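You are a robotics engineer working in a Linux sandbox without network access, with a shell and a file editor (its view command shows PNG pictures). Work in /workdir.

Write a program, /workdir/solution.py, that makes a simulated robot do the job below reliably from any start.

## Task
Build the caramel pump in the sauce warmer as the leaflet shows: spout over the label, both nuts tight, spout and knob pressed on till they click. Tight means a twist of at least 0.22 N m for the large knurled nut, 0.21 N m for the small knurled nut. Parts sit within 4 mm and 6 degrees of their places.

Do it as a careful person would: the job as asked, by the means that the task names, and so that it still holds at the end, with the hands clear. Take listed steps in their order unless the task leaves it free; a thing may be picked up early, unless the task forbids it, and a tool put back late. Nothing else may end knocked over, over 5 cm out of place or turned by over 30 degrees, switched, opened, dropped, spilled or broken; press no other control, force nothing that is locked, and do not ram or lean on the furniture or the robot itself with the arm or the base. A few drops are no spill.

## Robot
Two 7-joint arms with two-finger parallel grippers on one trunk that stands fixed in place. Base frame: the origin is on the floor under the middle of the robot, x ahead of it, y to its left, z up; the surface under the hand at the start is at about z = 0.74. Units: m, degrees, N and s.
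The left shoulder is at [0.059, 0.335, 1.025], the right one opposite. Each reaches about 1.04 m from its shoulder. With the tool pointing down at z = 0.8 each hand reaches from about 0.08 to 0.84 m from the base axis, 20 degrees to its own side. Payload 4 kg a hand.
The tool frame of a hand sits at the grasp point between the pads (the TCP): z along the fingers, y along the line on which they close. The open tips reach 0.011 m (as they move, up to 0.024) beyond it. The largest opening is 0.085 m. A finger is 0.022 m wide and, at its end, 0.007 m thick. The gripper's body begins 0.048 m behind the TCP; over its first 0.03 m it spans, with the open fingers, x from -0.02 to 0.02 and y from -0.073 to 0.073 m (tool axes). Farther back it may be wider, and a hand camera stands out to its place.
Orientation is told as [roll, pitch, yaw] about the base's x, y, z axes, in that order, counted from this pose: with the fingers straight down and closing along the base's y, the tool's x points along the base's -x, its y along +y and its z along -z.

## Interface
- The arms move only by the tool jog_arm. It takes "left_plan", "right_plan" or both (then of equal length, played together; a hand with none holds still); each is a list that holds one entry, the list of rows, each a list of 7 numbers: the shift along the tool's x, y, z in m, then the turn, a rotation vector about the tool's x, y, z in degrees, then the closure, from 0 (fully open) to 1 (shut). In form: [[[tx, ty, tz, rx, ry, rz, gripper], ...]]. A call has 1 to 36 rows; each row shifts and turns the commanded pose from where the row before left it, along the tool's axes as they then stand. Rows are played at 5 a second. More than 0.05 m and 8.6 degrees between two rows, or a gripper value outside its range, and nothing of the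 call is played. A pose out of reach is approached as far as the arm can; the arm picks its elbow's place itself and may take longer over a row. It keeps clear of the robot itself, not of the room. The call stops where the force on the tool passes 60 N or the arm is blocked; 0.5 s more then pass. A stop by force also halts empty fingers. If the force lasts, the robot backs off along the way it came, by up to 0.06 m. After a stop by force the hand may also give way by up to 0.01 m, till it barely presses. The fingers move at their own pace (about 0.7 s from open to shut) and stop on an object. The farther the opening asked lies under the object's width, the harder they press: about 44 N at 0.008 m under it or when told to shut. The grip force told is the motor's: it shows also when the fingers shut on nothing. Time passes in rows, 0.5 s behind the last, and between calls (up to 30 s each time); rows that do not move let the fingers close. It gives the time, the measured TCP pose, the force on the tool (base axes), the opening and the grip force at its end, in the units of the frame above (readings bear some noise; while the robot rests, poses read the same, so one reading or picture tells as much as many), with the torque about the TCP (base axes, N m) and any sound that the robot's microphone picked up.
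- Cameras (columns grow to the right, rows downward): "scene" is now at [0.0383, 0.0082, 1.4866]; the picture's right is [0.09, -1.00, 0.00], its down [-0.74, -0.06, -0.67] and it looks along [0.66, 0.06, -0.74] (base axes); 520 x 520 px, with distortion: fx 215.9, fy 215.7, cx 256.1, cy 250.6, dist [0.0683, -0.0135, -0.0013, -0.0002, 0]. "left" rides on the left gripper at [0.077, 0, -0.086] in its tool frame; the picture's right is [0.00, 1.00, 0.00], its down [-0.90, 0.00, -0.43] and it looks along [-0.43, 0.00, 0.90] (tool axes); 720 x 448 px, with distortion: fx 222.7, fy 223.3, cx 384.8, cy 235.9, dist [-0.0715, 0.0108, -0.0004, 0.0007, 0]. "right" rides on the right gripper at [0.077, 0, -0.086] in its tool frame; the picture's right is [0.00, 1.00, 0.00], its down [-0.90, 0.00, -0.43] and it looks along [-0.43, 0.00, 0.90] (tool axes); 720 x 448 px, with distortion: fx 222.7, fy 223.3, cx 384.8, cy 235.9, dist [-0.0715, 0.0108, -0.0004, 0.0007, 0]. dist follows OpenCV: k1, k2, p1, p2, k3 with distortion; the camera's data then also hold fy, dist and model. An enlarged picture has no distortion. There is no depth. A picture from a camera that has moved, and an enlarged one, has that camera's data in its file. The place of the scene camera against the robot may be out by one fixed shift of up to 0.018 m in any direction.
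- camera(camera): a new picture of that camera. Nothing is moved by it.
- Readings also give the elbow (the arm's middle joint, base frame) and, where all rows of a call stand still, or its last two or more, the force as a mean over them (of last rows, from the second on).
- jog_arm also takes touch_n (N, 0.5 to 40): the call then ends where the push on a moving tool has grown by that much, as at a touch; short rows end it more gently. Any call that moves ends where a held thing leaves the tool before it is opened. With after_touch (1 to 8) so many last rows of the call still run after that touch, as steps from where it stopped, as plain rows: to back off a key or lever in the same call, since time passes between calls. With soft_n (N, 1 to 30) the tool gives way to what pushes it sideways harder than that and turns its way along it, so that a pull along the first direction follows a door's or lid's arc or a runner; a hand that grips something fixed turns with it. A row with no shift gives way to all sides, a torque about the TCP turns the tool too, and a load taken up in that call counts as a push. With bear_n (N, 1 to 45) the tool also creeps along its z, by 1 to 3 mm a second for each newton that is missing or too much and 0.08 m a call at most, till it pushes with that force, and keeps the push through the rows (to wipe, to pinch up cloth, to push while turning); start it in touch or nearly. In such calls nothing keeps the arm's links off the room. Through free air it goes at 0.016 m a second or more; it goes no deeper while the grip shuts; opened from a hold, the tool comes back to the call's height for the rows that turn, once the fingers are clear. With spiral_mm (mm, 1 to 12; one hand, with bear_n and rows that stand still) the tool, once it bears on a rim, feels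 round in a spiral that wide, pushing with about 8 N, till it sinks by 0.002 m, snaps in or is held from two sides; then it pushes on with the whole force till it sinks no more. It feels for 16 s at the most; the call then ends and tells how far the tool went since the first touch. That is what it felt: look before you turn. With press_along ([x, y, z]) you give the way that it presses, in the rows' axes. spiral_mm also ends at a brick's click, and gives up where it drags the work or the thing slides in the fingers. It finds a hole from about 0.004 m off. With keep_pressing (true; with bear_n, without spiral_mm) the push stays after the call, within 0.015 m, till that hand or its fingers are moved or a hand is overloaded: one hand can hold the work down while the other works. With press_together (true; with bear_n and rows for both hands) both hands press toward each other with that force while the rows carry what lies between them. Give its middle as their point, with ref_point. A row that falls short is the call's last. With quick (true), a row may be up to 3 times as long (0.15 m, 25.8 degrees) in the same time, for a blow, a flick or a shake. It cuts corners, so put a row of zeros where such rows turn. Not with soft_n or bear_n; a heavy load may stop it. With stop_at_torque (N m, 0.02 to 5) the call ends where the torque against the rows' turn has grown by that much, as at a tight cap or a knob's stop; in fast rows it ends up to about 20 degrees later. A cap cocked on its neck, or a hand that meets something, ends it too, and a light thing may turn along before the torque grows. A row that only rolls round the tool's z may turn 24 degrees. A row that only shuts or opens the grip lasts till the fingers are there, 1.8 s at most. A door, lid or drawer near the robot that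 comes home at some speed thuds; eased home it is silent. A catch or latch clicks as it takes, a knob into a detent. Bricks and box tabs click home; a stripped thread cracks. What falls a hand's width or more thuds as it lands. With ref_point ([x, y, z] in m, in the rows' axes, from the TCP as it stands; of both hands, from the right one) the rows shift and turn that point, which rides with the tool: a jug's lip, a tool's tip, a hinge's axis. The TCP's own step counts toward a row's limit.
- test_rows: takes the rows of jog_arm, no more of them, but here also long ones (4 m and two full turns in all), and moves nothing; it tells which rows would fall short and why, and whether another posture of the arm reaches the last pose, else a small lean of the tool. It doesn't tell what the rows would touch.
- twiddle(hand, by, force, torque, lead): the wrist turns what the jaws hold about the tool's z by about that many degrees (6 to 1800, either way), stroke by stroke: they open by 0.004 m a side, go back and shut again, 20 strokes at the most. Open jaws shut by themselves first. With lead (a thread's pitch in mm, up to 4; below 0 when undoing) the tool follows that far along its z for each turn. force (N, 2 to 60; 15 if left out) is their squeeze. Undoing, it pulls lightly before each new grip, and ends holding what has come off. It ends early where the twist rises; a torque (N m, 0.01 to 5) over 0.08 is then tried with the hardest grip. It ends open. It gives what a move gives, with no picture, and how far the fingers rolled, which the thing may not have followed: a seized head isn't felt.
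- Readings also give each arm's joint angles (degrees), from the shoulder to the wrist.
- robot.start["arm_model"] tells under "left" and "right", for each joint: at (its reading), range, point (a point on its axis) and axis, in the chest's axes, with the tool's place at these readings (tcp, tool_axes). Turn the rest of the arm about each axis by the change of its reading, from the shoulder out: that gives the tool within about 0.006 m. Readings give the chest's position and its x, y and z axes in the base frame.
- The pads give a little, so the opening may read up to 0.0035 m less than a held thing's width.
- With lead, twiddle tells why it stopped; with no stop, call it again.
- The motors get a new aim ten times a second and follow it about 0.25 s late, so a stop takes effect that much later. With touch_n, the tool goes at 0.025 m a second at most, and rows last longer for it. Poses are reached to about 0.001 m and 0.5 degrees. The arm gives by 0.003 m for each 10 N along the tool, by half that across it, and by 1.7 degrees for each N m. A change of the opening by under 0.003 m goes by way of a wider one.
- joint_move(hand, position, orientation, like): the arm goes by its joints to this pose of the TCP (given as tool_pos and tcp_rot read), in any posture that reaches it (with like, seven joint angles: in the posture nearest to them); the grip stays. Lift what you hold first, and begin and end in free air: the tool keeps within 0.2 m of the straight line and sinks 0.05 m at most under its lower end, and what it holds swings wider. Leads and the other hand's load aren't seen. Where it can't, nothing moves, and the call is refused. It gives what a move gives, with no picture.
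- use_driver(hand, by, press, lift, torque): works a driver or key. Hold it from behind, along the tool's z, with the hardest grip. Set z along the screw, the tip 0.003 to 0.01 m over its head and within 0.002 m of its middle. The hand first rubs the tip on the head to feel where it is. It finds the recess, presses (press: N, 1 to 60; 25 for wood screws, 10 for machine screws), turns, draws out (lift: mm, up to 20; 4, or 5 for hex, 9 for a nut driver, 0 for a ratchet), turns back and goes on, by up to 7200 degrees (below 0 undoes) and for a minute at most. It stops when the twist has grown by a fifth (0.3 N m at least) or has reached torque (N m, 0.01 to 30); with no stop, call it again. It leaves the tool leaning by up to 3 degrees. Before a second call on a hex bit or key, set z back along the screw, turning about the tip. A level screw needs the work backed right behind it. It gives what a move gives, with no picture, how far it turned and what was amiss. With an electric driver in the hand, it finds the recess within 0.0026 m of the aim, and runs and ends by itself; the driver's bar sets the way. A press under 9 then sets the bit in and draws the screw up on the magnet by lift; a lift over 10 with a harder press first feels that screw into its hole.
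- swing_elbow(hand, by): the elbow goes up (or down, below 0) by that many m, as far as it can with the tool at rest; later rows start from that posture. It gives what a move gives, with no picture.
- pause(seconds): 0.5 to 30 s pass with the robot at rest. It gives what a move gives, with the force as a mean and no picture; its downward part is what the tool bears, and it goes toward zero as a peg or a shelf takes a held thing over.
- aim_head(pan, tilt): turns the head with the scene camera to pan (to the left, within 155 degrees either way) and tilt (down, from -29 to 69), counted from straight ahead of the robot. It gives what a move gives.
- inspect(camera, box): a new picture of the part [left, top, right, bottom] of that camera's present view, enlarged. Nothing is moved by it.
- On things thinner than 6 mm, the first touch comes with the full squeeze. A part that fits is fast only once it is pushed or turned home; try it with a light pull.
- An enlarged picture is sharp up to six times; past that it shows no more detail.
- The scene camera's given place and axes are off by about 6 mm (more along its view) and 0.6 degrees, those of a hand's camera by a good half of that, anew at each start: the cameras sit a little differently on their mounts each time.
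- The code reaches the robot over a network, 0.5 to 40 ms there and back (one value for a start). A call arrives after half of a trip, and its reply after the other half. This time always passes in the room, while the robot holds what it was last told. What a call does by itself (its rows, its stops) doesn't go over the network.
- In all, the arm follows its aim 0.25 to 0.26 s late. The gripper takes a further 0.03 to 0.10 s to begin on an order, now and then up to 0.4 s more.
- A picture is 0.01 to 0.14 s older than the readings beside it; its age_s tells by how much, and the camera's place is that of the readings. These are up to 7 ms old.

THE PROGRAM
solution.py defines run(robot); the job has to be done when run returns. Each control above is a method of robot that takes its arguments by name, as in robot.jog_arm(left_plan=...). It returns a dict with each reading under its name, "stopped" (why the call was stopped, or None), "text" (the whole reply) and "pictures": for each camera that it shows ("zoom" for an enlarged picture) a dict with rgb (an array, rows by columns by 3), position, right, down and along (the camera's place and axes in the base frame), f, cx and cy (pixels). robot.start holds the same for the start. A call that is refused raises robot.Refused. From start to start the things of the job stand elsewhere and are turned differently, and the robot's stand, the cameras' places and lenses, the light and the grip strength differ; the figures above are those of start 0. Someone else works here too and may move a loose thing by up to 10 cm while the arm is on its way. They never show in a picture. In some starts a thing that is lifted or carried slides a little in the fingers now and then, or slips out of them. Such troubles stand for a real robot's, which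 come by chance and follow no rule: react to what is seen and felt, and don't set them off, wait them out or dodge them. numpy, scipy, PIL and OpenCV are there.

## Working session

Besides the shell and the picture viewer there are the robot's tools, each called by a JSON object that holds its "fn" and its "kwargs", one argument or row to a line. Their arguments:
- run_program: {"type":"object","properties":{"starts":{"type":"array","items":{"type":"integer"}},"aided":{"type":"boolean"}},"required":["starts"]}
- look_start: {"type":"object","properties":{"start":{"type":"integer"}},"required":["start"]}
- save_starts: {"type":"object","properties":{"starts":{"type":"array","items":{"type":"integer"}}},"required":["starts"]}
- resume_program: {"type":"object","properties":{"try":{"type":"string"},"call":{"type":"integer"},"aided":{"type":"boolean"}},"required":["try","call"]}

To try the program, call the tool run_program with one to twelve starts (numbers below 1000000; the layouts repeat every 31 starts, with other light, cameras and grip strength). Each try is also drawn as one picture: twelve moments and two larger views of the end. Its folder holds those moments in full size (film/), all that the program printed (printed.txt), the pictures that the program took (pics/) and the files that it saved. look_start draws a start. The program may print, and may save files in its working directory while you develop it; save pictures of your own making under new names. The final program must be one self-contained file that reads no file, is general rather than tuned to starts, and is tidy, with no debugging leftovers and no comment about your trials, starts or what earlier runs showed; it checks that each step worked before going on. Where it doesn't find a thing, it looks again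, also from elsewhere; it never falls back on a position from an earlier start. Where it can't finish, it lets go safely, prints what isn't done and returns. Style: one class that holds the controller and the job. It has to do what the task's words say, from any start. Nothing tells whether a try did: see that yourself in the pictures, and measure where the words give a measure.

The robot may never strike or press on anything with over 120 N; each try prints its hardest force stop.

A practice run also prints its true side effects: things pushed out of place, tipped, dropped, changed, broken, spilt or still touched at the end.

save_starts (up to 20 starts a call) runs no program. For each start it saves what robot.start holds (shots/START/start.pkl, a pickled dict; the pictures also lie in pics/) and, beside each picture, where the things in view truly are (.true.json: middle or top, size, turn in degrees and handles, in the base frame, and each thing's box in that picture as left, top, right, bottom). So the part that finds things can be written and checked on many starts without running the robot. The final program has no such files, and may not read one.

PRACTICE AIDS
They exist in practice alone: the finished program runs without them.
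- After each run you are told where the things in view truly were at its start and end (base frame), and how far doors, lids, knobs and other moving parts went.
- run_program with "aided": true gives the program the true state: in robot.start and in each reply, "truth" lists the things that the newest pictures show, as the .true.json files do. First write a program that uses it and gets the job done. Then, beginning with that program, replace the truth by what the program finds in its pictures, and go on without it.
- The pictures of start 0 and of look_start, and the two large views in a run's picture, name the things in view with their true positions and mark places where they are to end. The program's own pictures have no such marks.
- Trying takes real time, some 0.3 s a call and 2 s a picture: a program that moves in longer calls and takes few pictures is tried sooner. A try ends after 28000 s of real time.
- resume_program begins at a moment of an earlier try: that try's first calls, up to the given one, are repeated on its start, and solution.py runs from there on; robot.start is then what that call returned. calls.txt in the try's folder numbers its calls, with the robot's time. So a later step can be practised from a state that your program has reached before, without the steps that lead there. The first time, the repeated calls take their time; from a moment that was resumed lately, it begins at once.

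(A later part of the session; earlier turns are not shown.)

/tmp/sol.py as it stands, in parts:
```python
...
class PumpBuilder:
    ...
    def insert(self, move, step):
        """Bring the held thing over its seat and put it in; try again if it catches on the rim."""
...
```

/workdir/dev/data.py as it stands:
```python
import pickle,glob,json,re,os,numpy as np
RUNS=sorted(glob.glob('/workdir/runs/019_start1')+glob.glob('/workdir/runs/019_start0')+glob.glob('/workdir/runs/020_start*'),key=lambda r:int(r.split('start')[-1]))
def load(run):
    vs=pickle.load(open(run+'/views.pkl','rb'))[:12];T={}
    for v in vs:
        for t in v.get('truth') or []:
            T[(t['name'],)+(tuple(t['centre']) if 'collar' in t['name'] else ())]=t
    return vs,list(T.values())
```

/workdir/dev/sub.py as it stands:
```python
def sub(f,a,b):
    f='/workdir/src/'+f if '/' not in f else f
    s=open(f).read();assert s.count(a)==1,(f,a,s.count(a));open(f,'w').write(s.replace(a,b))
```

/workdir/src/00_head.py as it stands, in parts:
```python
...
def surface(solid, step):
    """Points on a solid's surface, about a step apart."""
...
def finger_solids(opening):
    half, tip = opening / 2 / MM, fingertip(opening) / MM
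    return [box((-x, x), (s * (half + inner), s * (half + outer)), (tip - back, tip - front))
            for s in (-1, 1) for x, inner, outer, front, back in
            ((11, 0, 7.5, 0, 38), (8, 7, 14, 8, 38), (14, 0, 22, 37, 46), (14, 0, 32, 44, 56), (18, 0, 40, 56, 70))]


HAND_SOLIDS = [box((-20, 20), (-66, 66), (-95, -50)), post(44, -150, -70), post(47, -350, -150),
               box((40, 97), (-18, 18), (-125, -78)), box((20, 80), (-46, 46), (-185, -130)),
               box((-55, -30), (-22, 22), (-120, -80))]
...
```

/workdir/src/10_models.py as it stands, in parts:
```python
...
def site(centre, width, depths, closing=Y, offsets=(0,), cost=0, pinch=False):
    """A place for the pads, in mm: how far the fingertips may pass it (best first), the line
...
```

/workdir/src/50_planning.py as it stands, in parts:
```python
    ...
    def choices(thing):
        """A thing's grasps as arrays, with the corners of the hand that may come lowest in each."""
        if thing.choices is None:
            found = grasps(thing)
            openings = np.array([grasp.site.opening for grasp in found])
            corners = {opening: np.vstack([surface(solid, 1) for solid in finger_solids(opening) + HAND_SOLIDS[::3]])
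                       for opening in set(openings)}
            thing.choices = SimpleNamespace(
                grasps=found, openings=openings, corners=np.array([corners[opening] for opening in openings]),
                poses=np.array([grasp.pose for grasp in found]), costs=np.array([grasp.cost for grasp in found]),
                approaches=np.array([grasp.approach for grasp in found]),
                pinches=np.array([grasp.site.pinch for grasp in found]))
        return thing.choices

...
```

```bash
cd /workdir && cat src/60_handling.py src/70_job.py dev/log.py dev/mk.sh
```

```text
    # ---------------------------------------------------------------------------- handling

    def pick(self, thing, move):
        """Take a thing as planned, after a last look, and lift it."""
        hand, grasp, spot = move.hand, move.grasp, move.grasp.site
        self.opening[hand] = spot.opening
        if not self.travel(hand, backed(thing.pose @ move.take, grasp.approach)):
            self.failed_grasps.append((hand, thing.pose @ move.take))
            return False
        view = self.snap(hand, place(thing.pose, thing.points))
        self.explain(view, thing)
        pose = self.fit(thing, thing.pose, [view] + thing.views, self.resting_play(thing.pose))
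        if self.share_seen(thing, pose, view) > 0.5 and self.rate(thing, pose[None], [view])[0] < FAINT:
            print(f'The {thing.name} is no longer where it was.')
            self.follow(hand, [backed(self.aim[hand], 0.02)])
            return False
        thing.pose, tool = pose, pose @ move.take
        reached = (self.settle(hand, backed(tool, grasp.approach), 1.2 * MM)
                   and self.follow(hand, [backed(tool, 3 * MM)], step=0.005, touch_n=6)
                   and self.settle(hand, tool))
        asked = spot.width - 3.5 * MM if spot.pinch else 0
        thing.least_gap = max(spot.width - 4 * MM, asked + 0.5 * MM)
        if reached:
            self.set_fingers(hand, asked)
        if not reached or not thing.least_gap < self.gap(hand) < spot.width + 3 * MM:
            print(f'The fingers did not close on the {thing.name}.')
            self.failed_grasps.append((hand, tool))
            self.set_fingers(hand, spot.opening)
            self.follow(hand, [backed(tool, grasp.approach)], step=0.01)
            return False
        thing.grip, thing.pose, self.held = np.linalg.inv(move.leave), None, thing
        thing.downs, move.origin = [-tool[2, :3]], tool @ thing.grip
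        return self.follow(hand, [shifted(tool, 0.02 * Z)], step=0.01)

    def share_seen(self, thing, pose, view):
        points, shown = outline(thing, place(np.linalg.inv(pose), self.camera(view)[None, :3, 3]))
        return self.unhidden(thing, view, place(pose, points[shown])).mean()

    def look_in_hand(self, move):
        """See how the held thing sits in the fingers: it may have slid down or swung."""
        thing, tool = self.held, self.pose(move.hand)
        view = self.snap(move.hand, place(tool @ thing.grip, thing.points), 0.02)
        self.explain(view, thing)
        pad = place(np.linalg.inv(move.grasp.pose), move.grasp.site.centre[None])[0]
        downs = unit(np.array([*thing.downs, -tool[2, :3]]) * [1, 0, 1])
        which, slide, swung = grid(range(len(downs)), np.arange(0, 15, 1.5), np.arange(-18, 19, 3)).T
        shifts = downs[which.astype(int)] * slide[:, None] * MM
        poses = tool @ frame(pad, turn(swung[:, None] * Y)) @ frame(shifts - pad) @ thing.grip
        ratings = self.rate(thing, poses, [view])
        best = np.argmax(ratings * (1 - 0.2 * (slide > 0) - 0.1 * (swung != 0) - 0.005 * np.abs(swung)))
        slid = slide[best] > 2
        best = best if slid else np.flatnonzero((slide == 0) & (swung == swung[best]))[0]
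        across, closing, along = tool[:3, :3].T
        play = [np.r_[(2 if slid else 0.2) * tool[:3, :3] @ downs[int(which[best])], 0, 0, 0],
                np.r_[(0.3 if slid else 0.8) * across, 0, 0, 0], np.r_[0.3 * closing, 0, 0, 0],
                np.r_[0, 0, 0, 0.7 * closing], np.r_[0, 0, 0, 0.3 * across], np.r_[0, 0, 0, 0.3 * along]]
        pivot = place(np.linalg.inv(thing.grip), pad[None])[0]
        thing.grip = np.linalg.inv(tool) @ self.fit(thing, poses[best], [view], play, 1.5 * MM, pivot)

    def tool_for(self, pose, height):
        """The tool's pose that holds the held thing in this pose, but with its origin that high."""
        return shifted(pose, (height - pose[2, 3]) * Z) @ np.linalg.inv(self.held.grip)

    def held_height(self, hand):
        return (self.pose(hand) @ self.held.grip)[2, 3]

    def let_go(self, move):
        hand, thing, self.held = move.hand, self.held, None
        thing.pose, self.aim[hand] = self.pose(hand) @ thing.grip, self.pose(hand)
        self.set_fingers(hand, move.grasp.site.opening)
        self.follow(hand, [backed(self.aim[hand], move.grasp.approach)], step=0.01)

    def set_down(self, move, pose):
        """Stand the held thing in this pose, lowering it until it touches."""
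        hand, thing, height = move.hand, self.held, pose[2, 3]
        if not self.travel(hand, self.tool_for(pose, height + 0.025)):
            return False
        self.look_in_hand(move)
        if not self.follow(hand, [self.tool_for(pose, height + 0.012)], step=0.008):
            return False
        self.follow(hand, [self.tool_for(pose, height - 0.006)], step=0.002, touch_n=3)
        if not self.held:
            return False
        self.let_go(move)
        thing.pose = shifted(pose, (thing.pose - pose)[:3, 3] * [1, 1, 0])
        return True

    def bear(self, hand, force, rows):
        """Let the held thing creep straight down until it pushes with that force."""
        return self.follow(hand, [], still=rows, bear_n=force, press_along=(-self.aim[hand][2, :3]).tolist())

    def insert(self, move, step):
        """Bring the held thing over its seat and put it in; try again if it catches on the rim."""
        hand, thing, seat = move.hand, self.held, self.seat(step)
        over_rod = step.part in OVER_THE_ROD
        top = self.rod_tip()[2] if over_rod else step.entry
        if not self.travel(hand, self.tool_for(seat, top + 0.02)):
            self.failed_grasps.append((hand, move.end @ move.leave))
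            return False
        for nudge in ((0, 0, 0), (0, 0, 0), (1, 1, 0), (-1, -1, 0), (1, -1, 0), (-1, 1, 0)):
            self.look_in_hand(move)
            pose = shifted(seat, np.array(nudge) * 1.1 * MM)
            if self.lower(hand, step, pose, over_rod):
                self.let_go(move)
                return True
            if not self.held:
                return False
            print(f'The {thing.name} did not go in.')
            if not self.follow(hand, [shifted(self.pose(hand), (top + 0.015 - self.held_height(hand)) * Z)], step=0.008):
                return False
        return False

    def lower(self, hand, step, pose, over_rod):
        """One try at putting the held thing in; True if it got to where it is to be let go."""
        if over_rod:
            tip = self.rod_tip()
            threaded = shifted(pose, (tip - pose[:3, 3]) * [1, 1, 0] * (step.part == 'large nut'))
            if not (self.settle(hand, self.tool_for(threaded, tip[2] + 0.006))
                    and self.follow(hand, [self.tool_for(threaded, step.entry + 0.012)], step=0.005, touch_n=5)):
                return False
        if not (self.follow(hand, [self.tool_for(pose, step.entry + 0.006)], step=0.005, touch_n=4)
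                and self.settle(hand, self.tool_for(pose, step.entry + 0.003), 0.45 * MM)):
            return False
        if step.seat < step.release:
            self.follow(hand, [self.tool_for(pose, step.release + MM)], step=0.003, touch_n=3)
            return self.held and self.held_height(hand) < max(step.entry - 0.004, step.release + 0.003)
        self.snapped = False
        for force in (5, 8, 14, 20) if step.pressed else (5, 7, 7):
            before = self.held_height(hand)
            self.bear(hand, force, int(np.clip((before - step.seat) / 0.0028 + 5, 8, 28)))
            if not self.held:
                return False
            height = self.held_height(hand)
            if self.snapped if step.pressed else height < step.seat + 0.002:
                return True
            if height > step.entry - 0.003 and force > 5:
                return False
        return height < step.seat + 0.003 and not step.pressed

    def bring(self, thing, step=None):
        """One move of a thing toward its seat, or out of the way; True once it is there."""
        self.locate(thing)
        goal, rise = None, 0
        if step:
            goal = shifted(self.seat(step), (step.release - step.seat) * Z)
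            rise = (self.rod_tip()[2] if step.part in OVER_THE_ROD else step.entry) + 0.025 - step.release
        move = self.plan(thing, goal, rise)
        try:
            if not self.pick(thing, move):
                return False
            if step and move.final:
                return self.insert(move, step)
            return self.set_down(move, move.end) and move.final
        finally:
            if self.held and not self.set_down(move, move.origin) and self.held:
                self.follow(move.hand, [self.tool_for(self.pose(move.hand) @ thing.grip, TABLE)], step=0.005, touch_n=3)
                if self.held:
                    self.let_go(move)

    # ----------------------------------------------------------------------------- the job

    def rod_tip(self):
        return place(self.things['plunger'].pose, 88 * MM * Z[None])[0]

    def seat(self, step):
        """The pose in which a part is to end."""
        base = self.things[step.base].pose
        if step.base == 'plunger':
            origin = self.rod_tip()
        else:
            origin = place(base, np.array([[step.offset, 0, step.entry - base[2, 3]]]))[0]
        lengthwise = (base if step.base in ('well', 'body') else self.things['warmer'].pose)[:3, 0]
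        lengthwise = lengthwise * np.sign(dot(lengthwise, self.things['warmer'].pose[:3, 0]))
        return frame([*origin[:2], step.seat], turn(np.degrees(np.arctan2(lengthwise[1], lengthwise[0])) * Z))

    def clear(self, support):
        """Take away whatever loose part lies on or in a thing."""
        for thing in self.others(support):
            if not thing.sites or thing.name in self.built or support.pose is None:
                continue
            foot = place(thing.pose, thing.centre[None])[0] * [1, 1, 0]
            rest = [name for name in self.things if name != support.name]
            over = -self.clearance(self.height_map(0, rest), foot[None]) > TABLE + MM
            if over and place(thing.pose, thing.points)[:, 2].min() > TABLE + 0.005:
                if not any(self.bring(thing) for _ in range(6)):
                    raise RuntimeError(f'the {thing.name} could not be taken off the {support.name}')

    def review(self, step, height):
        """Look at the pump from above and from the side; True if the step's part is that high."""
        thing, seat = self.things[step.part], self.seat(step)
        seat[2, 3] = height
        thing.pose = seat
        target = place(seat, thing.points)
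        target[:, 2] = np.maximum(target[:, 2], TABLE + 0.08)
        views = sum((self.look_either(target, 0.17 + 0.3 * thing.size, *side, margin=0.06)
                     for side in ((0, 0), (40, 55))), [])
        for name in ('well', 'body', 'small nut', 'plunger'):
            if name in self.built and name != step.part:
                other = self.things[name]
                sway = 1.5 if name == 'plunger' else 0.1
                other.pose = self.fit(other, other.pose, views, (1, 1, 0.1, sway, sway, 0.7), 2.5 * MM, np.zeros(3))
        if thing.name in ('small ball', 'large ball', 'spring'):
            return True
        for view in views:
            self.explain(view, thing)
        poses = np.array([self.fit(thing, shifted(seat, rise * MM * Z), views, (1.5, 1.5, 0.1, 0.1, 0.1, 1.5))
                          for rise in (0, 5, 9, 13, 17, 22)])
        ratings = self.rate(thing, poses, views) * [1.15, 1, 1, 1, 1, 1]
        thing.pose = poses[ratings.argmax()]
        return ratings.argmax() == 0 and ratings[0] > 0.1

    def tighten(self, step):
        """Screw a nut down until the twist is reached."""
        nut = self.things[step.part]
        choices, seat = self.choices(nut), self.seat(step)

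        def upright(tools):
            axes = turn(swing(tools[..., :3, 2], -Z)) @ tools[..., :3, :3]
            return frame(seat[:3, 3] + (fingertip(nut.sites[0].width) + 2 * MM) * Z, axes)

        stop = self.stop(nut, choices, seat, 0, upright)
        self.check_room(stop, choices, self.room_maps(nut))
        costs = stop.costs + choices.costs + np.array([0.7 * (hand != self.active) for hand in HANDS])[:, None, None]
        if np.isinf(costs.min()):
            raise RuntimeError(f'no hand reaches the {nut.name} from above')
        side, which, index = np.unravel_index(costs.argmin(), costs.shape)
        hand, grasp, tool = HANDS[side], choices.grasps[index], stop.tools[which, index]
        self.opening[hand] = grasp.site.opening
        if not self.travel(hand, backed(tool, grasp.approach)):
            self.failed_grasps.append((hand, tool))
            return False
        tight = False
        if self.follow(hand, [backed(tool, 0.004)], step=0.005, touch_n=6) and self.settle(hand, upright(tool)):
            roll = self.readings[f'{hand}_joint angles'][6]
            for _ in range(4):
                tight = 'rose to the torque' in str(self.call(
                    'twiddle', hand=hand, by=1800, lead=NUT_PITCH, torque=NUT_TORQUE)['stopped'])
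                self.aim[hand] = self.pose(hand)
                if tight:
                    break
                self.settle(hand, frame(upright(tool)[:3, 3] - 3 * MM * Z, self.aim[hand][:3, :3]), 2 * MM)
            rolled = SIDE[hand] * (self.readings[f'{hand}_joint angles'][6] - roll)
            self.follow(hand, [upright(tool) @ frame(rotation=turn(angle * Z)) for angle in spread(rolled, 0, 8)])
        self.follow(hand, [backed(tool, 0.004), backed(tool, grasp.approach)], step=0.008)
        return tight and self.review(step, NUT_TIGHT)

    def install(self, step):
        thing = self.things[step.part]
        self.clear(thing)
        for _ in range(10):
            if self.bring(thing, step):
                if self.review(step, step.seat):
                    break
                print(f'The {thing.name} does not sit in its place.')
        else:
            raise RuntimeError(f'the {thing.name} would not go into its place')
        self.built.append(thing.name)
        self.failed_grasps = []

    def build(self):
        undone = [step.part for step in STEPS]
        try:
            self.survey()
            self.clear(self.things['warmer'])
            for step in STEPS:
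                self.install(step)
                if 'nut' in step.part and not any(self.tighten(step) for _ in range(3)):
                    raise RuntimeError(f'the {step.part} did not come tight')
                undone.remove(step.part)
            print('The pump is built.')
        except (RuntimeError, self.robot.Refused) as trouble:
            print(f'Stopped, as {trouble}. Not done: {", ".join(undone)}.')
        if self.active:
            self.park(self.active)


def run(robot):
    PumpBuilder(robot).build()


# ======================================================================= development wrapper
import sys,pickle,time,traceback,os
np.set_printoptions(suppress=True,precision=1,linewidth=200)
TN={'well':'sauce well','body':'pump body','large ball':'large valve ball','small ball':'small valve ball','spring':'pump spring','plunger':'pump plunger','cover':'pump cover','first collar':'portion collar','second collar':'portion collar','large nut':'large knurled nut','small nut':'small knurled nut','spout':'pump spout','knob':'brown pump knob','drying board':'drying board','leaflet':'leaflet'}
CFG={}
class Done(Exception): pass
class Dev(PumpBuilder):
    n=0;truth=();nv=0;depth=0
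    def say(s,*a): print(f'{s.n} {s.readings["time_s"]:.0f}s',*a)
    def call(s,control,**k):
        s.n+=1
        r=super().call(control,**k)
        if r.get('truth'): s.truth=r['truth']
        if control!='inspect' and (r.get('stopped') or r.get('heard') or any('reach' in x for x in r)):
            s.say('  !',control,{a:b for a,b in k.items() if 'plan' not in a and a!='press_along'},str(r.get('stopped'))[:90],r.get('heard') or '',[x for x in r if 'reach' in x] or '',sys._getframe(2).f_code.co_name)
        s.trace.write(repr((s.n,control,sys._getframe(2).f_code.co_name,{a:b for a,b in k.items() if 'plan' not in a},{a:b for a,b in r.items() if a in('time_s','stopped','heard') or s.active and a.startswith(s.active)}))+'\n')
        return r
    def err(s,t,pose=None):
        pose=t.pose if pose is None else pose
        l=[x for x in s.truth if x['name']==TN.get(t.name)]
        if pose is None or not l: return '-'
        c=place(pose,t.centre[None])[0];x=min(l,key=lambda x:norm(c-x['centre']))
        o=f"err{(c-x['centre'])*1e3} tilt {between(pose[:3,2],Z):.1f}/{x['tilt']}"
        if t.name in('well','body','cover'): o+=f" yaw{(np.degrees(np.arctan2(pose[1,0],pose[0,0]))-x['yaw'])%180-90:.1f}"
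        return o
    def snap(s,hand,points,margin=0.03):
        v=super().snap(hand,points,margin);s.nv+=1
        tag=[];f=sys._getframe(1)
        while f and len(tag)<5: tag.append(f.f_code.co_name);f=f.f_back
        d={k:x for k,x in vars(v).items() if k not in('rgb','maps','sharp')}
        pickle.dump(dict(n=s.n,tag=tag,view=d,png=cv2.imencode('.png',v.sharp)[1],poses={n:t.pose for n,t in s.things.items()},held=s.held and s.held.name,grip=s.held and s.held.grip,
            tool=s.pose(hand),mount_error=dict(s.mount_error),cast=dict(s.cast),truth=s.truth,built=list(s.built),points=points.mean(0),sides=s.table_sides),s.dump);s.dump.flush()
        return v
    def take_stock(s,names,views):
        ok=super().take_stock(names,views)
        if len(names)>2 or not ok: s.say('stock',' '.join(f"{n[0]+n[-3:]}:{100*s.things[n].rating:.0f}" for n in names))
        return ok
    def calibrate(s,views):
        out=super().calibrate(views);w=s.things['warmer'].pose
        s.say('calib',w[:3,3]*1e3,angles(w[:3,:3]),*[f"{e[:3,3]*1e3}{angles(e[:3,:3])*10}" for e in s.mount_error.values()]);return out
    def study(s,t,pose):
        ok=super().study(t,pose)
        s.say('study',t.name,bool(ok),*((f'{ok.rating:.2f} v{len(ok.views)} moved {norm(place(ok.pose-pose,t.centre[None])[0])*1e3:.0f}',s.err(t,ok.pose)) if ok else (pose[:3,3]*1e3,s.err(t,pose))));return ok
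    def plan(s,t,goal=None,rise=0.):
        t0=time.process_time();m=super().plan(t,goal,rise);a,b=t.pose@m.take,m.end@m.leave
        s.say('plan',t.name,m.hand,'final' if m.final else 'relay',m.end[:3,3]*1e3,f'tilt {between(a[:3,2],-Z):.0f}>{between(b[:3,2],-Z):.0f} pad',m.grasp.site.centre*1e3,f'{time.process_time()-t0:.0f}s');return m
    def pick(s,t,m):
        ok=super().pick(t,m);s.say('pick',t.name,ok,f'gap {s.gap(m.hand)*1e3:.1f}','');return ok
    def look_in_hand(s,m):
        t=s.held;g=t.grip;super().look_in_hand(m);T=s.pose(m.hand)
        s.say('inhand',t.name,'shift',(place(t.grip,t.centre[None])-place(g,t.centre[None]))[0]*1e3,'turn',angles(t.grip[:3,:3]@g[:3,:3].T),s.err(t,T@t.grip))
    def lower(s,hand,step,pose,over_rod):
        ok=super().lower(hand,step,pose,over_rod);s.say('lower',step.part,ok,f'h-seat {(s.held_height(hand)-step.seat)*1e3:.1f}' if s.held else 'lost',s.readings[hand+'_wrist_force']);return ok
    def rate(s,*a):
        s.last_ratings=super().rate(*a);return s.last_ratings
    def set_down(s,m,pose):
        ok=super().set_down(m,pose);s.say('set_down',ok);return ok
    def review(s,step,h):
        s.last_ratings=0*Z;ok=super().review(step,h);t=s.things[step.part]
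        s.say('review',t.name,ok,(s.last_ratings[:6]*100).round(),s.err(t),*[f'|{n} {s.err(s.things[n])}' for n in('body','plunger') if n in s.built]);return ok
    def travel(s,hand,goal):
        ok=super().travel(hand,goal)
        if not ok: s.say('  travel failed',sys._getframe(1).f_code.co_name,hand,goal[:3,3]*1e3,s.joints(hand,goal)[0].round(),s.readings[hand+'_joint angles'])
        return ok
    def survey(s):
        if 'resume' not in CFG: return super().survey()
        d=pickle.load(open(CFG['resume'],'rb'))
        for n,x in d.pop('things').items(): vars(s.things[n]).update(x)
        vars(s).update(d);s.skip=list(s.built)
    skip=()
    def install(s,step):
        if step.part in s.skip: return
        d={k:v for k,v in vars(s).items() if k in('aim','opening','lens','mount_error','cast','table_sides','built','active','n')}
        d['things']={n:{k:getattr(t,k) for k in('pose','last_seen','leads','enough','may_lie')} for n,t in s.things.items()}
        pickle.dump(d,open(f'state_{s.n}.pkl','wb'));s.say('=====',step.part,f'cpu {time.process_time()-s.t0:.0f}')
        if step.part==CFG.get('until'): raise Done
        super().install(step)
    def tighten(s,step):
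        if step.part in s.skip: return True
        ok=super().tighten(step);s.say('tighten',ok);return ok
def run(robot):
    out=sys.stdout;sys.stdout=open('log.txt','w',buffering=1)
    c=Dev(robot);c.dump=open('views.pk','wb');c.trace=open('trace.txt','w',buffering=1);c.t0=time.process_time()
    try: c.build()
    except Done: pass
    except Exception: traceback.print_exc(file=sys.stdout)
    c.say('end',f'cpu {time.process_time()-c.t0:.0f}',c.nv,'pics');sys.stdout=out
    print(open('log.txt').read()[-200:])
#!/bin/bash
# usage: mk.sh "CFG=dict(...)" [extra.py]
cd /workdir; cat src/*.py dev/log.py $2 > solution.py; echo "$1" >> solution.py; python3 -c "import ast;ast.parse(open('solution.py').read())"
```

```bash
cd /workdir && cat dev/mock.py dev/pk.py; sed -n 60,80p src/30_seeing.py
```

```text
"""Kinematic stand-in: perfect perception, checks reach and collisions. usage: mock.py [-v] [-drop SEED] layouts"""
from pk import *
import traceback,warnings;warnings.simplefilter('ignore')
LAY=pickle.load(open('/workdir/dev/layouts.pkl','rb'))
V='-v' in sys.argv
DROP=int(sys.argv[sys.argv.index('-drop')+1]) if '-drop' in sys.argv else 0
class Rob:
    class Refused(Exception): pass
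    def __init__(s):
        s.T={h:frame((0.33,0.56*SIDE[h],1.08),turn(180*Z)@FINGERS_DOWN) for h in HANDS};s.g={h:0.085 for h in HANDS};s.t=0;s.calls=0;s.pics=0
        s.roll={h:0 for h in HANDS};s.c=None;s.notes=[];s.start=dict(s.read(),pictures={h:{} for h in HANDS})
    def read(s,stopped=None,**k):
        d=dict(stopped=stopped,time_s=s.t,**k)
        for h in HANDS:
            d[h+'_tool_pos']=s.T[h][:3,3].tolist();d[h+'_tcp_rot']=Rotation.from_matrix(s.T[h][:3,:3]@FINGERS_DOWN).as_euler('xyz',degrees=True).tolist()
            d[h+'_opening']=s.g[h];j=PumpBuilder.joints(None,h,s.T[h])[0];j[6]+=360*round((s.roll[h]-j[6])/360);s.roll[h]=j[6];d[h+'_joint angles']=j.tolist()
        return d
    def note(s,x):
        if x not in s.notes: s.notes.append(x)
    def joint_move(s,hand,position,orientation,like):
        s.T[hand]=frame(position,Rotation.from_euler('xyz',orientation,degrees=True).as_matrix()@FINGERS_DOWN);s.t+=6;s.roll[hand]=like[6];s.note('jm') if s.t>20 else 0;return s.read()
    def twiddle(s,hand,**k):
        s.t+=100;return s.read('the twist at the wrist rose to the torque asked for')
    def jog_arm(s,left_plan=None,right_plan=None,touch_n=None,bear_n=None,press_along=None):
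        h='left' if left_plan else 'right';rows=np.array((left_plan or right_plan)[0]);c=s.c;s.calls+=1;s.t+=.5
        assert 1<=len(rows)<=36 and norm(rows[:,:3]).max()<=.05 and norm(rows[:,3:6]).max()<=8.6
        if bear_n:
            s.t+=len(rows)*.2;d=min(c.held_height(h)-c.step.seat,len(rows)*.0028);s.T[h]=shifted(s.T[h],-d*Z);return s.read(heard='snap' if c.held_height(h)-d<c.step.seat+1e-4 and c.step.pressed else None)
        for r in rows:
            T=s.T[h]@frame(r[:3],turn(r[3:6]));s.t+=.2 if not touch_n else max(.2,norm(r[:3])/.025)
            j=c.joints(h,T)[0];j[6]+=360*round((s.roll[h]-j[6])/360);s.roll[h]=j[6]
            if j[3]<1 or j[3]>147 or j[5]>119 or abs(j[6])>172: s.note(f'REACH {c.doing} {h} {j.round()} {sys._getframe(4).f_code.co_name} {sys._getframe(5).f_code.co_name} {T[:3,3]}');return s.read(**{'out of reach':1})
            if c.held and touch_n and place(T@c.held.grip,c.held.points)[:,2].min()<TABLE-1e-4: return s.read('touch')
            s.T[h]=T;want=0.085*(1-r[6])
            if not c.held: s.g[h]=max(want,c.move.grasp.site.width) if c.move and want<c.move.grasp.site.width and sys._getframe(3).f_code.co_name=='set_fingers' else want
            pts=place(T,np.vstack([c.hand_points,c.finger_points(s.g[h])]))
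            if pts[:,2].min()<TABLE: s.note(f'TABLE {c.doing}')
            for n,p in c.truth.items():
                t=c.things[n]
                if t is c.held or norm(p[:2,3]-T[:2,3])>t.size+.25: continue
                if distance_to(moved(t.solids,p),pts).min()<=0 and not (n==c.doing and want<t.size+.01): s.note(f'HIT {n} by hand, doing {c.doing}')
                if c.held and not (touch_n or norm(r[:3])<.0101) and distance_to(moved(t.solids,p),place(T@c.held.grip,c.held.points)).min()<=0: s.note(f'HIT {n} by {c.held.name}')
            if c.held and DROP and c.held.name not in c.lost and T[2,3]>c.move.origin[2,3]+.05 and c.rng.random()<.1:
                c.lost.add(c.held.name);c.truth[c.held.name]=c.somewhere(c.held,T[:2,3],True);s.g[h]=0;return s.read('the held thing left the tool')
        return s.read()
class M(PumpBuilder):
    doing='survey';move=None
    def somewhere(s,t,near,any_rest=False):
        while True:
            rest=t.rests[s.rng.integers(len(t.rests)) if any_rest else 0]
            p=frame([*(near+s.rng.uniform(-.13,.13,2)),TABLE],turn(s.rng.uniform(0,360)*Z))@rest;P=place(p,t.points)
            if all(distance_to(moved(s.things[n].solids,q),np.vstack([P,P*[1,1,0]+[0,0,TABLE+.002]])).min()>.012 for n,q in s.truth.items() if n!=t.name) and P[:,0].min()>.3 and P[:,0].max()<.93: return p
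    def snap(s,h,points,margin=0): s.robot.pics+=1;return SimpleNamespace(hand=h)
    def survey(s):
        s.table_sides=ConvexHull(grid((.27,1.0),(-.72,.6))).equations
        s.overview()
        for n,t in s.things.items(): t.pose=s.truth[n].copy()
        s.calibrate([])
    def take_stock(s,names,views):
        for n in names: s.things[n].pose=s.truth[n].copy();s.things[n].leads=s.search(s.things[n],0)
    def search(s,t,views,rests=None,near=None): return [s.lead(t,s.truth[t.name].copy(),0)]
    def lead(s,t,p,v): return SimpleNamespace(pose=p,rating=1,worth=1)
    def leaning(s,t,p,v): return s.lead(t,p,v)
    def fit(s,t,pose,*a,**k): return pose
    def rate(s,t,poses,*a):
        if t.name not in s.truth or s.step and s.step.part==t.name and s.reviewing: return 1-norm(poses[:,:3,3]-poses[0,:3,3])
        return np.ones(len(poses))
    reviewing=False;step=None
    def review(s,step,h):
        s.reviewing=True;r=super().review(step,h);s.reviewing=False;s.truth[step.part]=s.things[step.part].pose.copy();return r
    def explain(s,*a): pass
    def is_other_ball(s,*a): return False
    def share_seen(s,*a): return 1
    def look_in_hand(s,m): s.robot.pics+=1
    def install(s,step): s.step=step;super().install(step)
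    def tighten(s,step):
        r=super().tighten(step)
        if not r: s.robot.note('tighten failed')
        return r
    def plan(s,t,goal=None,rise=0.):
        s.doing=t.name;t0=time.process_time()
        try: m=s.move=super().plan(t,goal,rise)
        except RuntimeError:
            ch=s.choices(t);maps=s.room_maps(t)
            for nm,p,r in(('start',t.pose,.05),('goal',goal,rise)):
                if p is None: continue
                st=s.stop(t,ch,p,r);i,j=np.nonzero(np.isfinite(st.costs).any(0));T=st.tools[i,j];n0=len(i);o=[]
                if n0:
                    F=s.finger_points(ch.openings[j].min())
                    for TT in(T,backed(T,ch.approaches[j])): o+=[s.clearance(maps[0],place(TT,F))>.8*MM,s.clearance(maps[1],place(TT,s.hand_points))>3*MM]
                s.check_room(st,ch,maps);print('DIAG',t.name,nm,n0,[int(x.sum()) for x in o],np.isfinite(st.costs).sum((1,2)))
            raise
        s.plan_t+=time.process_time()-t0
        a,b=t.pose@m.take,m.end@m.leave
        s.log.append(f"{t.name[0]+t.name[-3:]}:{m.hand[0]}{between(a[:3,2],-Z):.0f}>{between(b[:3,2],-Z):.0f}{'p' if m.grasp.site.pinch else ''}{'' if m.final and goal is not None else '*'}")
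        if V: print(t.name,m.hand,t.pose[:3,3],m.end[:3,3],m.final,s.joints(m.hand,a)[0].round(),s.joints(m.hand,b)[0].round(),m.grasp.site.centre*1e3,m.grasp.cost)
        return m
    def let_go(s,m):
        t=s.held;s.truth[t.name]=s.pose(m.hand)@t.grip;super().let_go(m)
    def travel(s,h,goal):
        r=super().travel(h,goal)
        if not r: s.robot.note(f'no travel {s.doing} {sys._getframe(1).f_code.co_name}')
        return r
def layout(k):
    P=dict(LAY[k])
    for r in RUNS:
        if int(r.split('start')[-1])%31==k: P['warmer']=pickle.load(open(r+'/poses.pkl','rb'))['warmer']
    P['warmer'][0,3]=np.clip(P['warmer'][0,3],.61,.66)
    P.setdefault('leaflet',frame(P['warmer'][:3,3]+[.235,.27,0]))
    return P
args=[a for i,a in enumerate(sys.argv[1:]) if a[0]!='-' and sys.argv[i]!='-drop']
for k in map(int,args) if args else range(31):
    r=Rob();c=M(r);r.c=c;c.truth=layout(k);c.log=[];c.plan_t=0;c.lost=set();c.rng=np.random.default_rng(k+100*DROP)
    for n,t in c.things.items():
        if n not in c.truth: c.truth[n]=c.somewhere(t,np.array([.6,-.3]))
    t0=time.process_time()
    import io,contextlib;buf=io.StringIO()
    try:
        with contextlib.redirect_stdout(sys.stdout if V else buf): c.build()
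    except Exception: traceback.print_exc()
    msg=[l for l in buf.getvalue().splitlines() if 'slipped' not in l and 'is built' not in l]
    print(k,' '.join(c.log),f'| {r.t:.0f}s {r.calls}c {r.pics}p plan{c.plan_t:.0f}s',msg or '',r.notes or '',flush=True)
import sys,time,numpy as np,cv2
sys.path.insert(0,'/workdir/dev')
from data import *
src=''.join(open(f).read() for f in sorted(glob.glob('/workdir/src/*.py')))
open('/tmp/sol.py','w').write(src);exec(compile(src,'/tmp/sol.py','exec'),globals())
np.set_printoptions(suppress=True,precision=2,linewidth=200)
def bare():
    c=PumpBuilder.__new__(PumpBuilder);c.mount_error={h:np.eye(4) for h in HANDS};c.cast={};c.held=None
    c.things={t.name:t for t in catalogue()};return c
def mkview(c,v):
    T=v['tool'];h=v['hand']
    if isinstance(T,dict): T=frame(*T[h])
    c.pose=lambda h:T;c.gap=lambda h:v.get('gap',v.get('opening'))
    return c.view(h,v,v.get("distance",0.43))
def survey_views(c,run):
    vs,T=load(run);views=[mkview(c,v) for v in vs]
    for h in HANDS: c.balance(h,[v for v in views if v.hand==h])
    c.find_table(views)
    if os.path.exists(run+'/mount.pkl'): c.mount_error=pickle.load(open(run+'/mount.pkl','rb'))
    return views,T
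def draw(c,view,things=None,scale=1):
    im=cv2.resize(view.rgb[:,:,::-1],None,fx=scale,fy=scale,interpolation=cv2.INTER_CUBIC)
    for t in things or c.things.values():
        if t.pose is None: continue
        P,_=c.visible_edges(t,t.pose,view)
        for u in (c.project(view,P)[0]+.5)*scale-.5: cv2.circle(im,tuple(int(round(x*8)) for x in u),6,(0,0,255),-1,cv2.LINE_AA,3)
    return im
def mont(ims,cols,f='/workdir/v/m.png',sc=1):
    ims=[cv2.resize(i,None,fx=sc,fy=sc,interpolation=cv2.INTER_AREA) for i in ims]
    while len(ims)%cols: ims.append(0*ims[0])
    cv2.imwrite(f,np.vstack([np.hstack(ims[i:i+cols]) for i in range(0,len(ims),cols)]))
TN={'well':'sauce well','body':'pump body','large ball':'large valve ball','small ball':'small valve ball','spring':'pump spring','plunger':'pump plunger','cover':'pump cover','first collar':'portion collar','second collar':'portion collar','large nut':'large knurled nut','small nut':'small knurled nut','spout':'pump spout','knob':'brown pump knob','drying board':'drying board','leaflet':'leaflet'}
def centre(t,pose): return place(pose,((t.points.min(0)+t.points.max(0))/2)[None])[0]
def err(t,pose,T):
    l=[x for x in T if x['name']==TN.get(t.name)]
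    if not l: return None
    return min((centre(t,pose)-x['centre'] for x in l),key=norm)*1e3

def rows_for(c,t,view,reach):
    cam=c.camera(view);P,sh=outline(t,place(np.linalg.inv(t.pose),cam[None,:3,3]));L=P[0];P=place(t.pose,L);Tn=t.edges[:,3:6]@t.pose[:3,:3].T
    sh=sh[0]&c.unhidden(t,view,P)&(norm(np.cross(Tn,unit(P-cam[:3,3])))>.25);idx=np.flatnonzero(sh)
    if len(idx)<4: return None
    P,Tn=P[sh],Tn[sh];px=c.project(view,P)[0];n=unit(c.project(view,P+1e-4*Tn)[0]-px)[:,::-1]*[1,-1]
    rays=(P-cam[:3,3])@cam[:3,:3];d=rays[:,2];w=max(2.5,reach*view.focal/d.mean());off,st=c.edge_offsets(view,px,n,w)
    pull=np.c_[n*view.focal,-dot(n,px-view.centre)]/d[:,None]
    return SimpleNamespace(idx=idx,L=L[sh],P=P,off=off,w=st/(1+(2.5*off/w)**2),pull=pull,rays=rays,push=pull@cam[:3,:3].T,sc=view.focal/d.mean())

def records(run):
    out=[];f=open(glob.glob(f'/workdir/runs/{run}')[0]+'/views.pk','rb')
    while True:
        try: out.append(SimpleNamespace(**pickle.load(f)))
        except EOFError: return out
def rview(r):
    v=SimpleNamespace(**r.view);v.sharp=cv2.imdecode(r.png,1);v.maps=None;v.explained=set()
    v.rgb=cv2.resize(v.sharp,None,fx=1/v.zoom,fy=1/v.zoom,interpolation=cv2.INTER_AREA);return v
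def state(r,c=None):
    c=c or bare();c.mount_error=dict(r.mount_error);c.cast=dict(r.cast);c.table_sides=r.sides;c.built=list(r.built)
    for n,p in r.poses.items(): c.things[n].pose=p
    c.held=r.held and c.things[r.held]
    if c.held: c.held.grip=r.grip
    return c
def sharp(c,view,things=(),crop=None,half=150,scale=1):
    im=cv2.resize(view.sharp[:,:,::-1],None,fx=scale,fy=scale,interpolation=cv2.INTER_CUBIC);k=view.zoom*scale
    for t in things:
        if t.pose is None: continue
        for u in (c.project(view,c.visible_edges(t,t.pose,view)[0])[0]+.5)*k-.5: cv2.circle(im,tuple(int(round(x*8)) for x in u),6,(0,0,255),-1,cv2.LINE_AA,3)
    if crop is None: return cv2.resize(im,(720,450)) if scale==1 and im.shape[:2]!=(450,720) else im
    u,w=np.clip((c.project(view,np.array(crop)[None])[0][0]+.5)*k,0,np.array(im.shape[1::-1])).astype(int)
    return cv2.copyMakeBorder(im,half,half,half,half,0)[w:w+2*half,u:u+2*half]
def tru(r,n,near=None):
    l=[x for x in r.truth if x['name']==TN.get(n)]
    return (min(l,key=lambda x:norm(np.array(x['centre'])-near)) if near is not None else l[0]) if l else None
    def inside_table(self, spots):
        """How far these spots are from the nearest edge of the table."""
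        return 0.01 - (spots[:, :2] @ self.table_sides[:, :2].T + self.table_sides[:, 2]).max(1)

    def maps(self, view):
        """For each pixel, 0 to 200: how well it fits each colour and each direction of an edge."""
        if view.maps is None:
            shades = self.shades(view.rgb) - self.cast[view.hand]
            fits = [1 / (1 + norm((shades - np.float32(middle)) / np.float32(width)) ** 6)
                    for middle, width in COLOURS.values()]
            shades[..., 2] -= np.log(290 - cv2.GaussianBlur(np.float32(view.rgb).mean(2), (0, 0), 0.8))
            shades[..., 2] *= 0.7
            span = 2 * int(0.003 * view.scale) + 1
            disc = cv2.getStructuringElement(cv2.MORPH_ELLIPSE, (span, span))
            glint = cv2.morphologyEx(np.ascontiguousarray(shades[..., 2]), cv2.MORPH_TOPHAT, disc)
            fits += [1 - fits[0], cv2.dilate(np.clip(glint / 0.3 - 0.3, 0, 1) * (1 - fits[0]), disc)]
            dx, dy = (cv2.Sobel(shades, -1, *order, scale=1 / 8) for order in ((1, 0), (0, 1)))
            even, odd, power = (cv2.GaussianBlur(layer, (0, 0), 1.3) for layer in
                                (dot(dy, dy) - dot(dx, dx), -2 * dot(dx, dy), dot(dx, dx) + dot(dy, dy)))
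            fits += [0.5 + (even * np.cos(double) + odd * np.sin(double)) / (2 * power + 0.002)
                     for double in np.arange(DIRECTIONS, dtype=np.float32) * 2 * np.pi / DIRECTIONS]
```

```bash
cd /workdir && python3 - <<'E'
import sys;sys.path.insert(0,'dev')
from sub import sub
sub('src/50_planning.py','''            openings = np.array([grasp.site.opening for grasp in found])
            corners = {opening: np.vstack([surface(solid, 1) for solid in finger_solids(opening) + HAND_SOLIDS[::3]])
                       for opening in set(openings)}
            thing.choices = SimpleNamespace(
                grasps=found, openings=openings, corners=np.array([corners[opening] for opening in openings]),''',
'''            openings = np.array([grasp.site.opening for grasp in found])
            corners = {spot.opening: np.vstack([surface(solid, 1) for solid in finger_solids(spot.opening)
                                                + finger_solids(spot.width)[::5] + HAND_SOLIDS[::3]])
                       for spot in thing.sites}
            thing.choices = SimpleNamespace(
                grasps=found, openings=openings, corners=np.array([corners[opening] for opening in openings]),''')
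E
dev/mk.sh "" && echo ok
```

```text
ok
```

{"fn": "run_program", "kwargs": {
  "starts": [0,3,5,22],
  "aided": true
}}

```text
start 0: the program ran to its end; ended at 1716 s after 960 calls; force stops 0; side effects: none; picture: runs/024_start0/film.png
truly, at the start (base frame, m): sauce well middle [0.406, 0.068, 0.787], turned -169.0 degrees; pump body middle [0.546, 0.436, 0.796], turned -117.0 degrees; large valve ball middle [0.453, -0.092, 0.749], turned 60.0 degrees; small valve ball middle [0.747, -0.206, 0.746], turned -148.0 degrees; pump spring middle [0.391, -0.178, 0.767], turned -170.0 degrees; pump plunger middle [0.642, -0.25, 0.784], turned 129.0 degrees; pump cover middle [0.564, 0.218, 0.745], turned -97.0 degrees; portion collar middle [0.739, -0.046, 0.746], turned -73.0 degrees; portion collar middle [0.591, -0.137, 0.746], turned -7.0 degrees; large knurled nut middle [0.859, -0.206, 0.749], turned -64.0 degrees; small knurled nut middle [0.661, -0.106, 0.749], turned -123.0 degrees; pump spout middle [0.683, -0.363, 0.749], turned 128.0 degrees; brown pump knob middle [0.818, -0.102, 0.752], turned 34.0 degrees; drying board middle [0.525, -0.225, 0.753], turned -90.0 degrees
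truly, at the end (base frame, m): sauce well middle [0.611, 0.041, 0.799], turned 90.0 degrees; pump body middle [0.612, 0.042, 0.812], turned -90.0 degrees; large valve ball middle [0.64, 0.043, 0.775], turned 105.0 degrees; pump spring middle [0.709, -0.08, 0.752], turned 70.0 degrees; pump plunger middle [0.64, 0.042, 0.83], turned 176.0 degrees; pump cover middle [0.613, 0.042, 0.852], turned -90.0 degrees; portion collar middle [0.601, -0.113, 0.746], turned -163.0 degrees; portion collar middle [0.647, 0.047, 0.881], turned 7.0 degrees; large knurled nut middle [0.64, 0.042, 0.866], turned -64.0 degrees; small knurled nut middle [0.576, 0.042, 0.866], turned -158.0 degrees; pump spout middle [0.537, 0.035, 0.888], turned -79.0 degrees; brown pump knob middle [0.818, -0.104, 0.752], turned 29.0 degrees
 hand): the force on the tool changed by as much as was asked; the    set_down
959 1709s set_down True
Stopped, as the knob would not go into its place. Not done: knob.
960 1716s end cpu 172 153 pics

start 3: the program ran to its end; ended at 725 s after 375 calls; force stops 0; side effects: none; picture: runs/024_start3/film.png
truly, at the start (base frame, m): sauce well middle [0.497, 0.122, 0.787], turned -93.0 degrees; pump body middle [0.633, 0.243, 0.796], turned 88.0 degrees; large valve ball middle [0.555, -0.391, 0.757], turned -136.0 degrees; small valve ball middle [0.673, 0.106, 0.746], turned 42.0 degrees; pump spring middle [0.636, -0.092, 0.767], turned 156.0 degrees; pump plunger middle [0.667, -0.172, 0.784], turned -77.0 degrees; pump cover middle [0.51, 0.445, 0.745], turned 16.0 degrees; portion collar middle [0.674, -0.268, 0.746], turned 56.0 degrees; portion collar middle [0.71, -0.423, 0.746], turned -125.0 degrees; large knurled nut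 middle [0.8, -0.1, 0.749], turned 132.0 degrees; small knurled nut middle [0.409, 0.013, 0.749], turned 22.0 degrees; pump spout middle [0.425, -0.109, 0.749], turned -173.0 degrees; brown pump knob middle [0.76, -0.301, 0.752], turned 81.0 degrees; drying board middle [0.565, -0.315, 0.753], turned -99.0 degrees; leaflet middle [0.834, 0.247, 0.873], turned -90.0 degrees
truly, at the end (base frame, m): sauce well middle [0.61, -0.01, 0.799], turned -90.0 degrees; pump body middle [0.609, -0.01, 0.812], turned -90.0 degrees; large valve ball middle [0.637, -0.011, 0.775], turned 79.0 degrees; small valve ball middle [0.573, -0.01, 0.772], turned -62.0 degrees; pump spring middle [0.774, 0.008, 0.752], turned 79.0 degrees; pump plunger middle [0.637, -0.01, 0.83], turned -68.0 degrees; pump cover middle [0.51, 0.445, 0.745], turned 16.0 degrees; portion collar middle [0.674, -0.268, 0.746], turned 56.0 degrees; portion collar middle [0.71, -0.423, 0.746], turned -125.0 degrees; large knurled nut middle [0.8, -0.1, 0.749], turned 132.0 degrees; small knurled nut middle [0.409, 0.013, 0.749], turned 22.0 degrees; pump spout middle [0.425, -0.109, 0.749], turned -173.0 degrees; brown pump knob middle [0.76, -0.301, 0.752], turned 81.0 degrees
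ck plunger False gap 18.0 
Stopped, as the plunger would not go into its place. Not done: plunger, cover, small nut, large nut, spout, first collar, second collar, knob.
375 725s end cpu 136 103 pics

start 5: the program ran to its end; ended at 384 s after 170 calls; force stops 0; side effects: none; picture: runs/024_start5/film.png
truly, at the start (base frame, m): sauce well middle [0.517, 0.015, 0.787], turned -49.0 degrees; pump body middle [0.607, 0.19, 0.796], turned 12.0 degrees; large valve ball middle [0.555, -0.141, 0.749], turned 119.0 degrees; small valve ball middle [0.488, -0.471, 0.746], turned 129.0 degrees; pump spring middle [0.676, -0.275, 0.752], turned 89.0 degrees; pump plunger middle [0.473, -0.239, 0.784], turned -148.0 degrees; pump cover middle [0.618, 0.371, 0.745], turned 15.0 degrees; portion collar middle [0.51, -0.191, 0.746], turned 111.0 degrees; portion collar middle [0.845, -0.476, 0.746], turned 146.0 degrees; large knurled nut middle [0.754, -0.194, 0.749], turned -114.0 degrees; small knurled nut middle [0.742, -0.363, 0.749], turned 136.0 degrees; pump spout middle [0.769, -0.326, 0.749], turned 50.0 degrees; brown pump knob middle [0.658, -0.507, 0.752], turned -100.0 degrees; drying board middle [0.605, -0.31, 0.753], turned -91.0 degrees; leaflet middle [0.809, 0.24, 0.873], turned -92.0 degrees
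truly, at the end (base frame, m): sauce well middle [0.661, -0.06, 0.799], turned -90.0 degrees; pump body middle [0.661, -0.06, 0.812], turned -90.0 degrees; large valve ball middle [0.555, -0.141, 0.749], turned 119.0 degrees; small valve ball middle [0.488, -0.471, 0.746], turned 129.0 degrees; pump spring middle [0.676, -0.275, 0.752], turned 89.0 degrees; pump plunger middle [0.473, -0.239, 0.784], turned -148.0 degrees; pump cover middle [0.618, 0.371, 0.745], turned 15.0 degrees; portion collar middle [0.51, -0.191, 0.746], turned 111.0 degrees; portion collar middle [0.845, -0.476, 0.746], turned 146.0 degrees; large knurled nut middle [0.754, -0.194, 0.749], turned -114.0 degrees; small knurled nut middle [0.742, -0.363, 0.749], turned 136.0 degrees; pump spout middle [0.769, -0.326, 0.749], turned 50.0 degrees; brown pump knob middle [0.658, -0.507, 0.752], turned -100.0 degrees
sall:68
Stopped, as the small ball was not found. Not done: small ball, large ball, spring, plunger, cover, small nut, large nut, spout, first collar, second collar, knob.
170 384s end cpu 79 62 pics

start 22: the program ran to its end; ended at 829 s after 451 calls; force stops 0; side effects: none; picture: runs/024_start22/film.png
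truly, at the start (base frame, m): sauce well middle [0.651, -0.026, 0.787], turned 10.0 degrees; pump body middle [0.459, 0.063, 0.796], turned 67.0 degrees; large valve ball middle [0.792, -0.239, 0.749], turned -53.0 degrees; small valve ball middle [0.426, -0.202, 0.746], turned 15.0 degrees; pump spring middle [0.518, -0.371, 0.752], turned 105.0 degrees; pump plunger middle [0.462, -0.123, 0.784], turned -5.0 degrees; pump cover middle [0.603, 0.147, 0.745], turned -143.0 degrees; portion collar middle [0.765, -0.508, 0.746], turned 28.0 degrees; portion collar middle [0.597, -0.496, 0.746], turned 88.0 degrees; large knurled nut middle [0.761, -0.222, 0.749], turned 116.0 degrees; small knurled nut middle [0.554, -0.61, 0.749], turned -55.0 degrees; pump spout middle [0.754, -0.306, 0.749], turned -80.0 degrees; brown pump knob middle [0.656, -0.342, 0.752], turned 11.0 degrees; drying board middle [0.463, -0.446, 0.753], turned -83.0 degrees
truly, at the end (base frame, m): sauce well middle [0.609, -0.159, 0.799], turned -90.0 degrees; pump body middle [0.609, -0.159, 0.812], turned -90.0 degrees; small valve ball middle [0.573, -0.159, 0.772], turned 22.0 degrees; pump spring middle [0.669, -0.259, 0.752], turned 96.0 degrees; pump plunger middle [0.637, -0.159, 0.83], turned -21.0 degrees; pump cover middle [0.603, 0.147, 0.745], turned -143.0 degrees; portion collar middle [0.765, -0.508, 0.746], turned 28.0 degrees; portion collar middle [0.597, -0.496, 0.746], turned 88.0 degrees; small knurled nut middle [0.554, -0.61, 0.749], turned -55.0 degrees; pump spout middle [0.754, -0.306, 0.749], turned -80.0 degrees; brown pump knob middle [0.656, -0.342, 0.752], turned 11.0 degrees; drying board middle [0.463, -0.446, 0.753], turned -83.0 degrees; red tape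 gun middle [0.418, 0.794, 0.769], turned -70.0 degrees
ck plunger False gap 18.2 
Stopped, as the plunger would not go into its place. Not done: plunger, cover, small nut, large nut, spout, first collar, second collar, knob.
451 829s end cpu 147 115 pics
```

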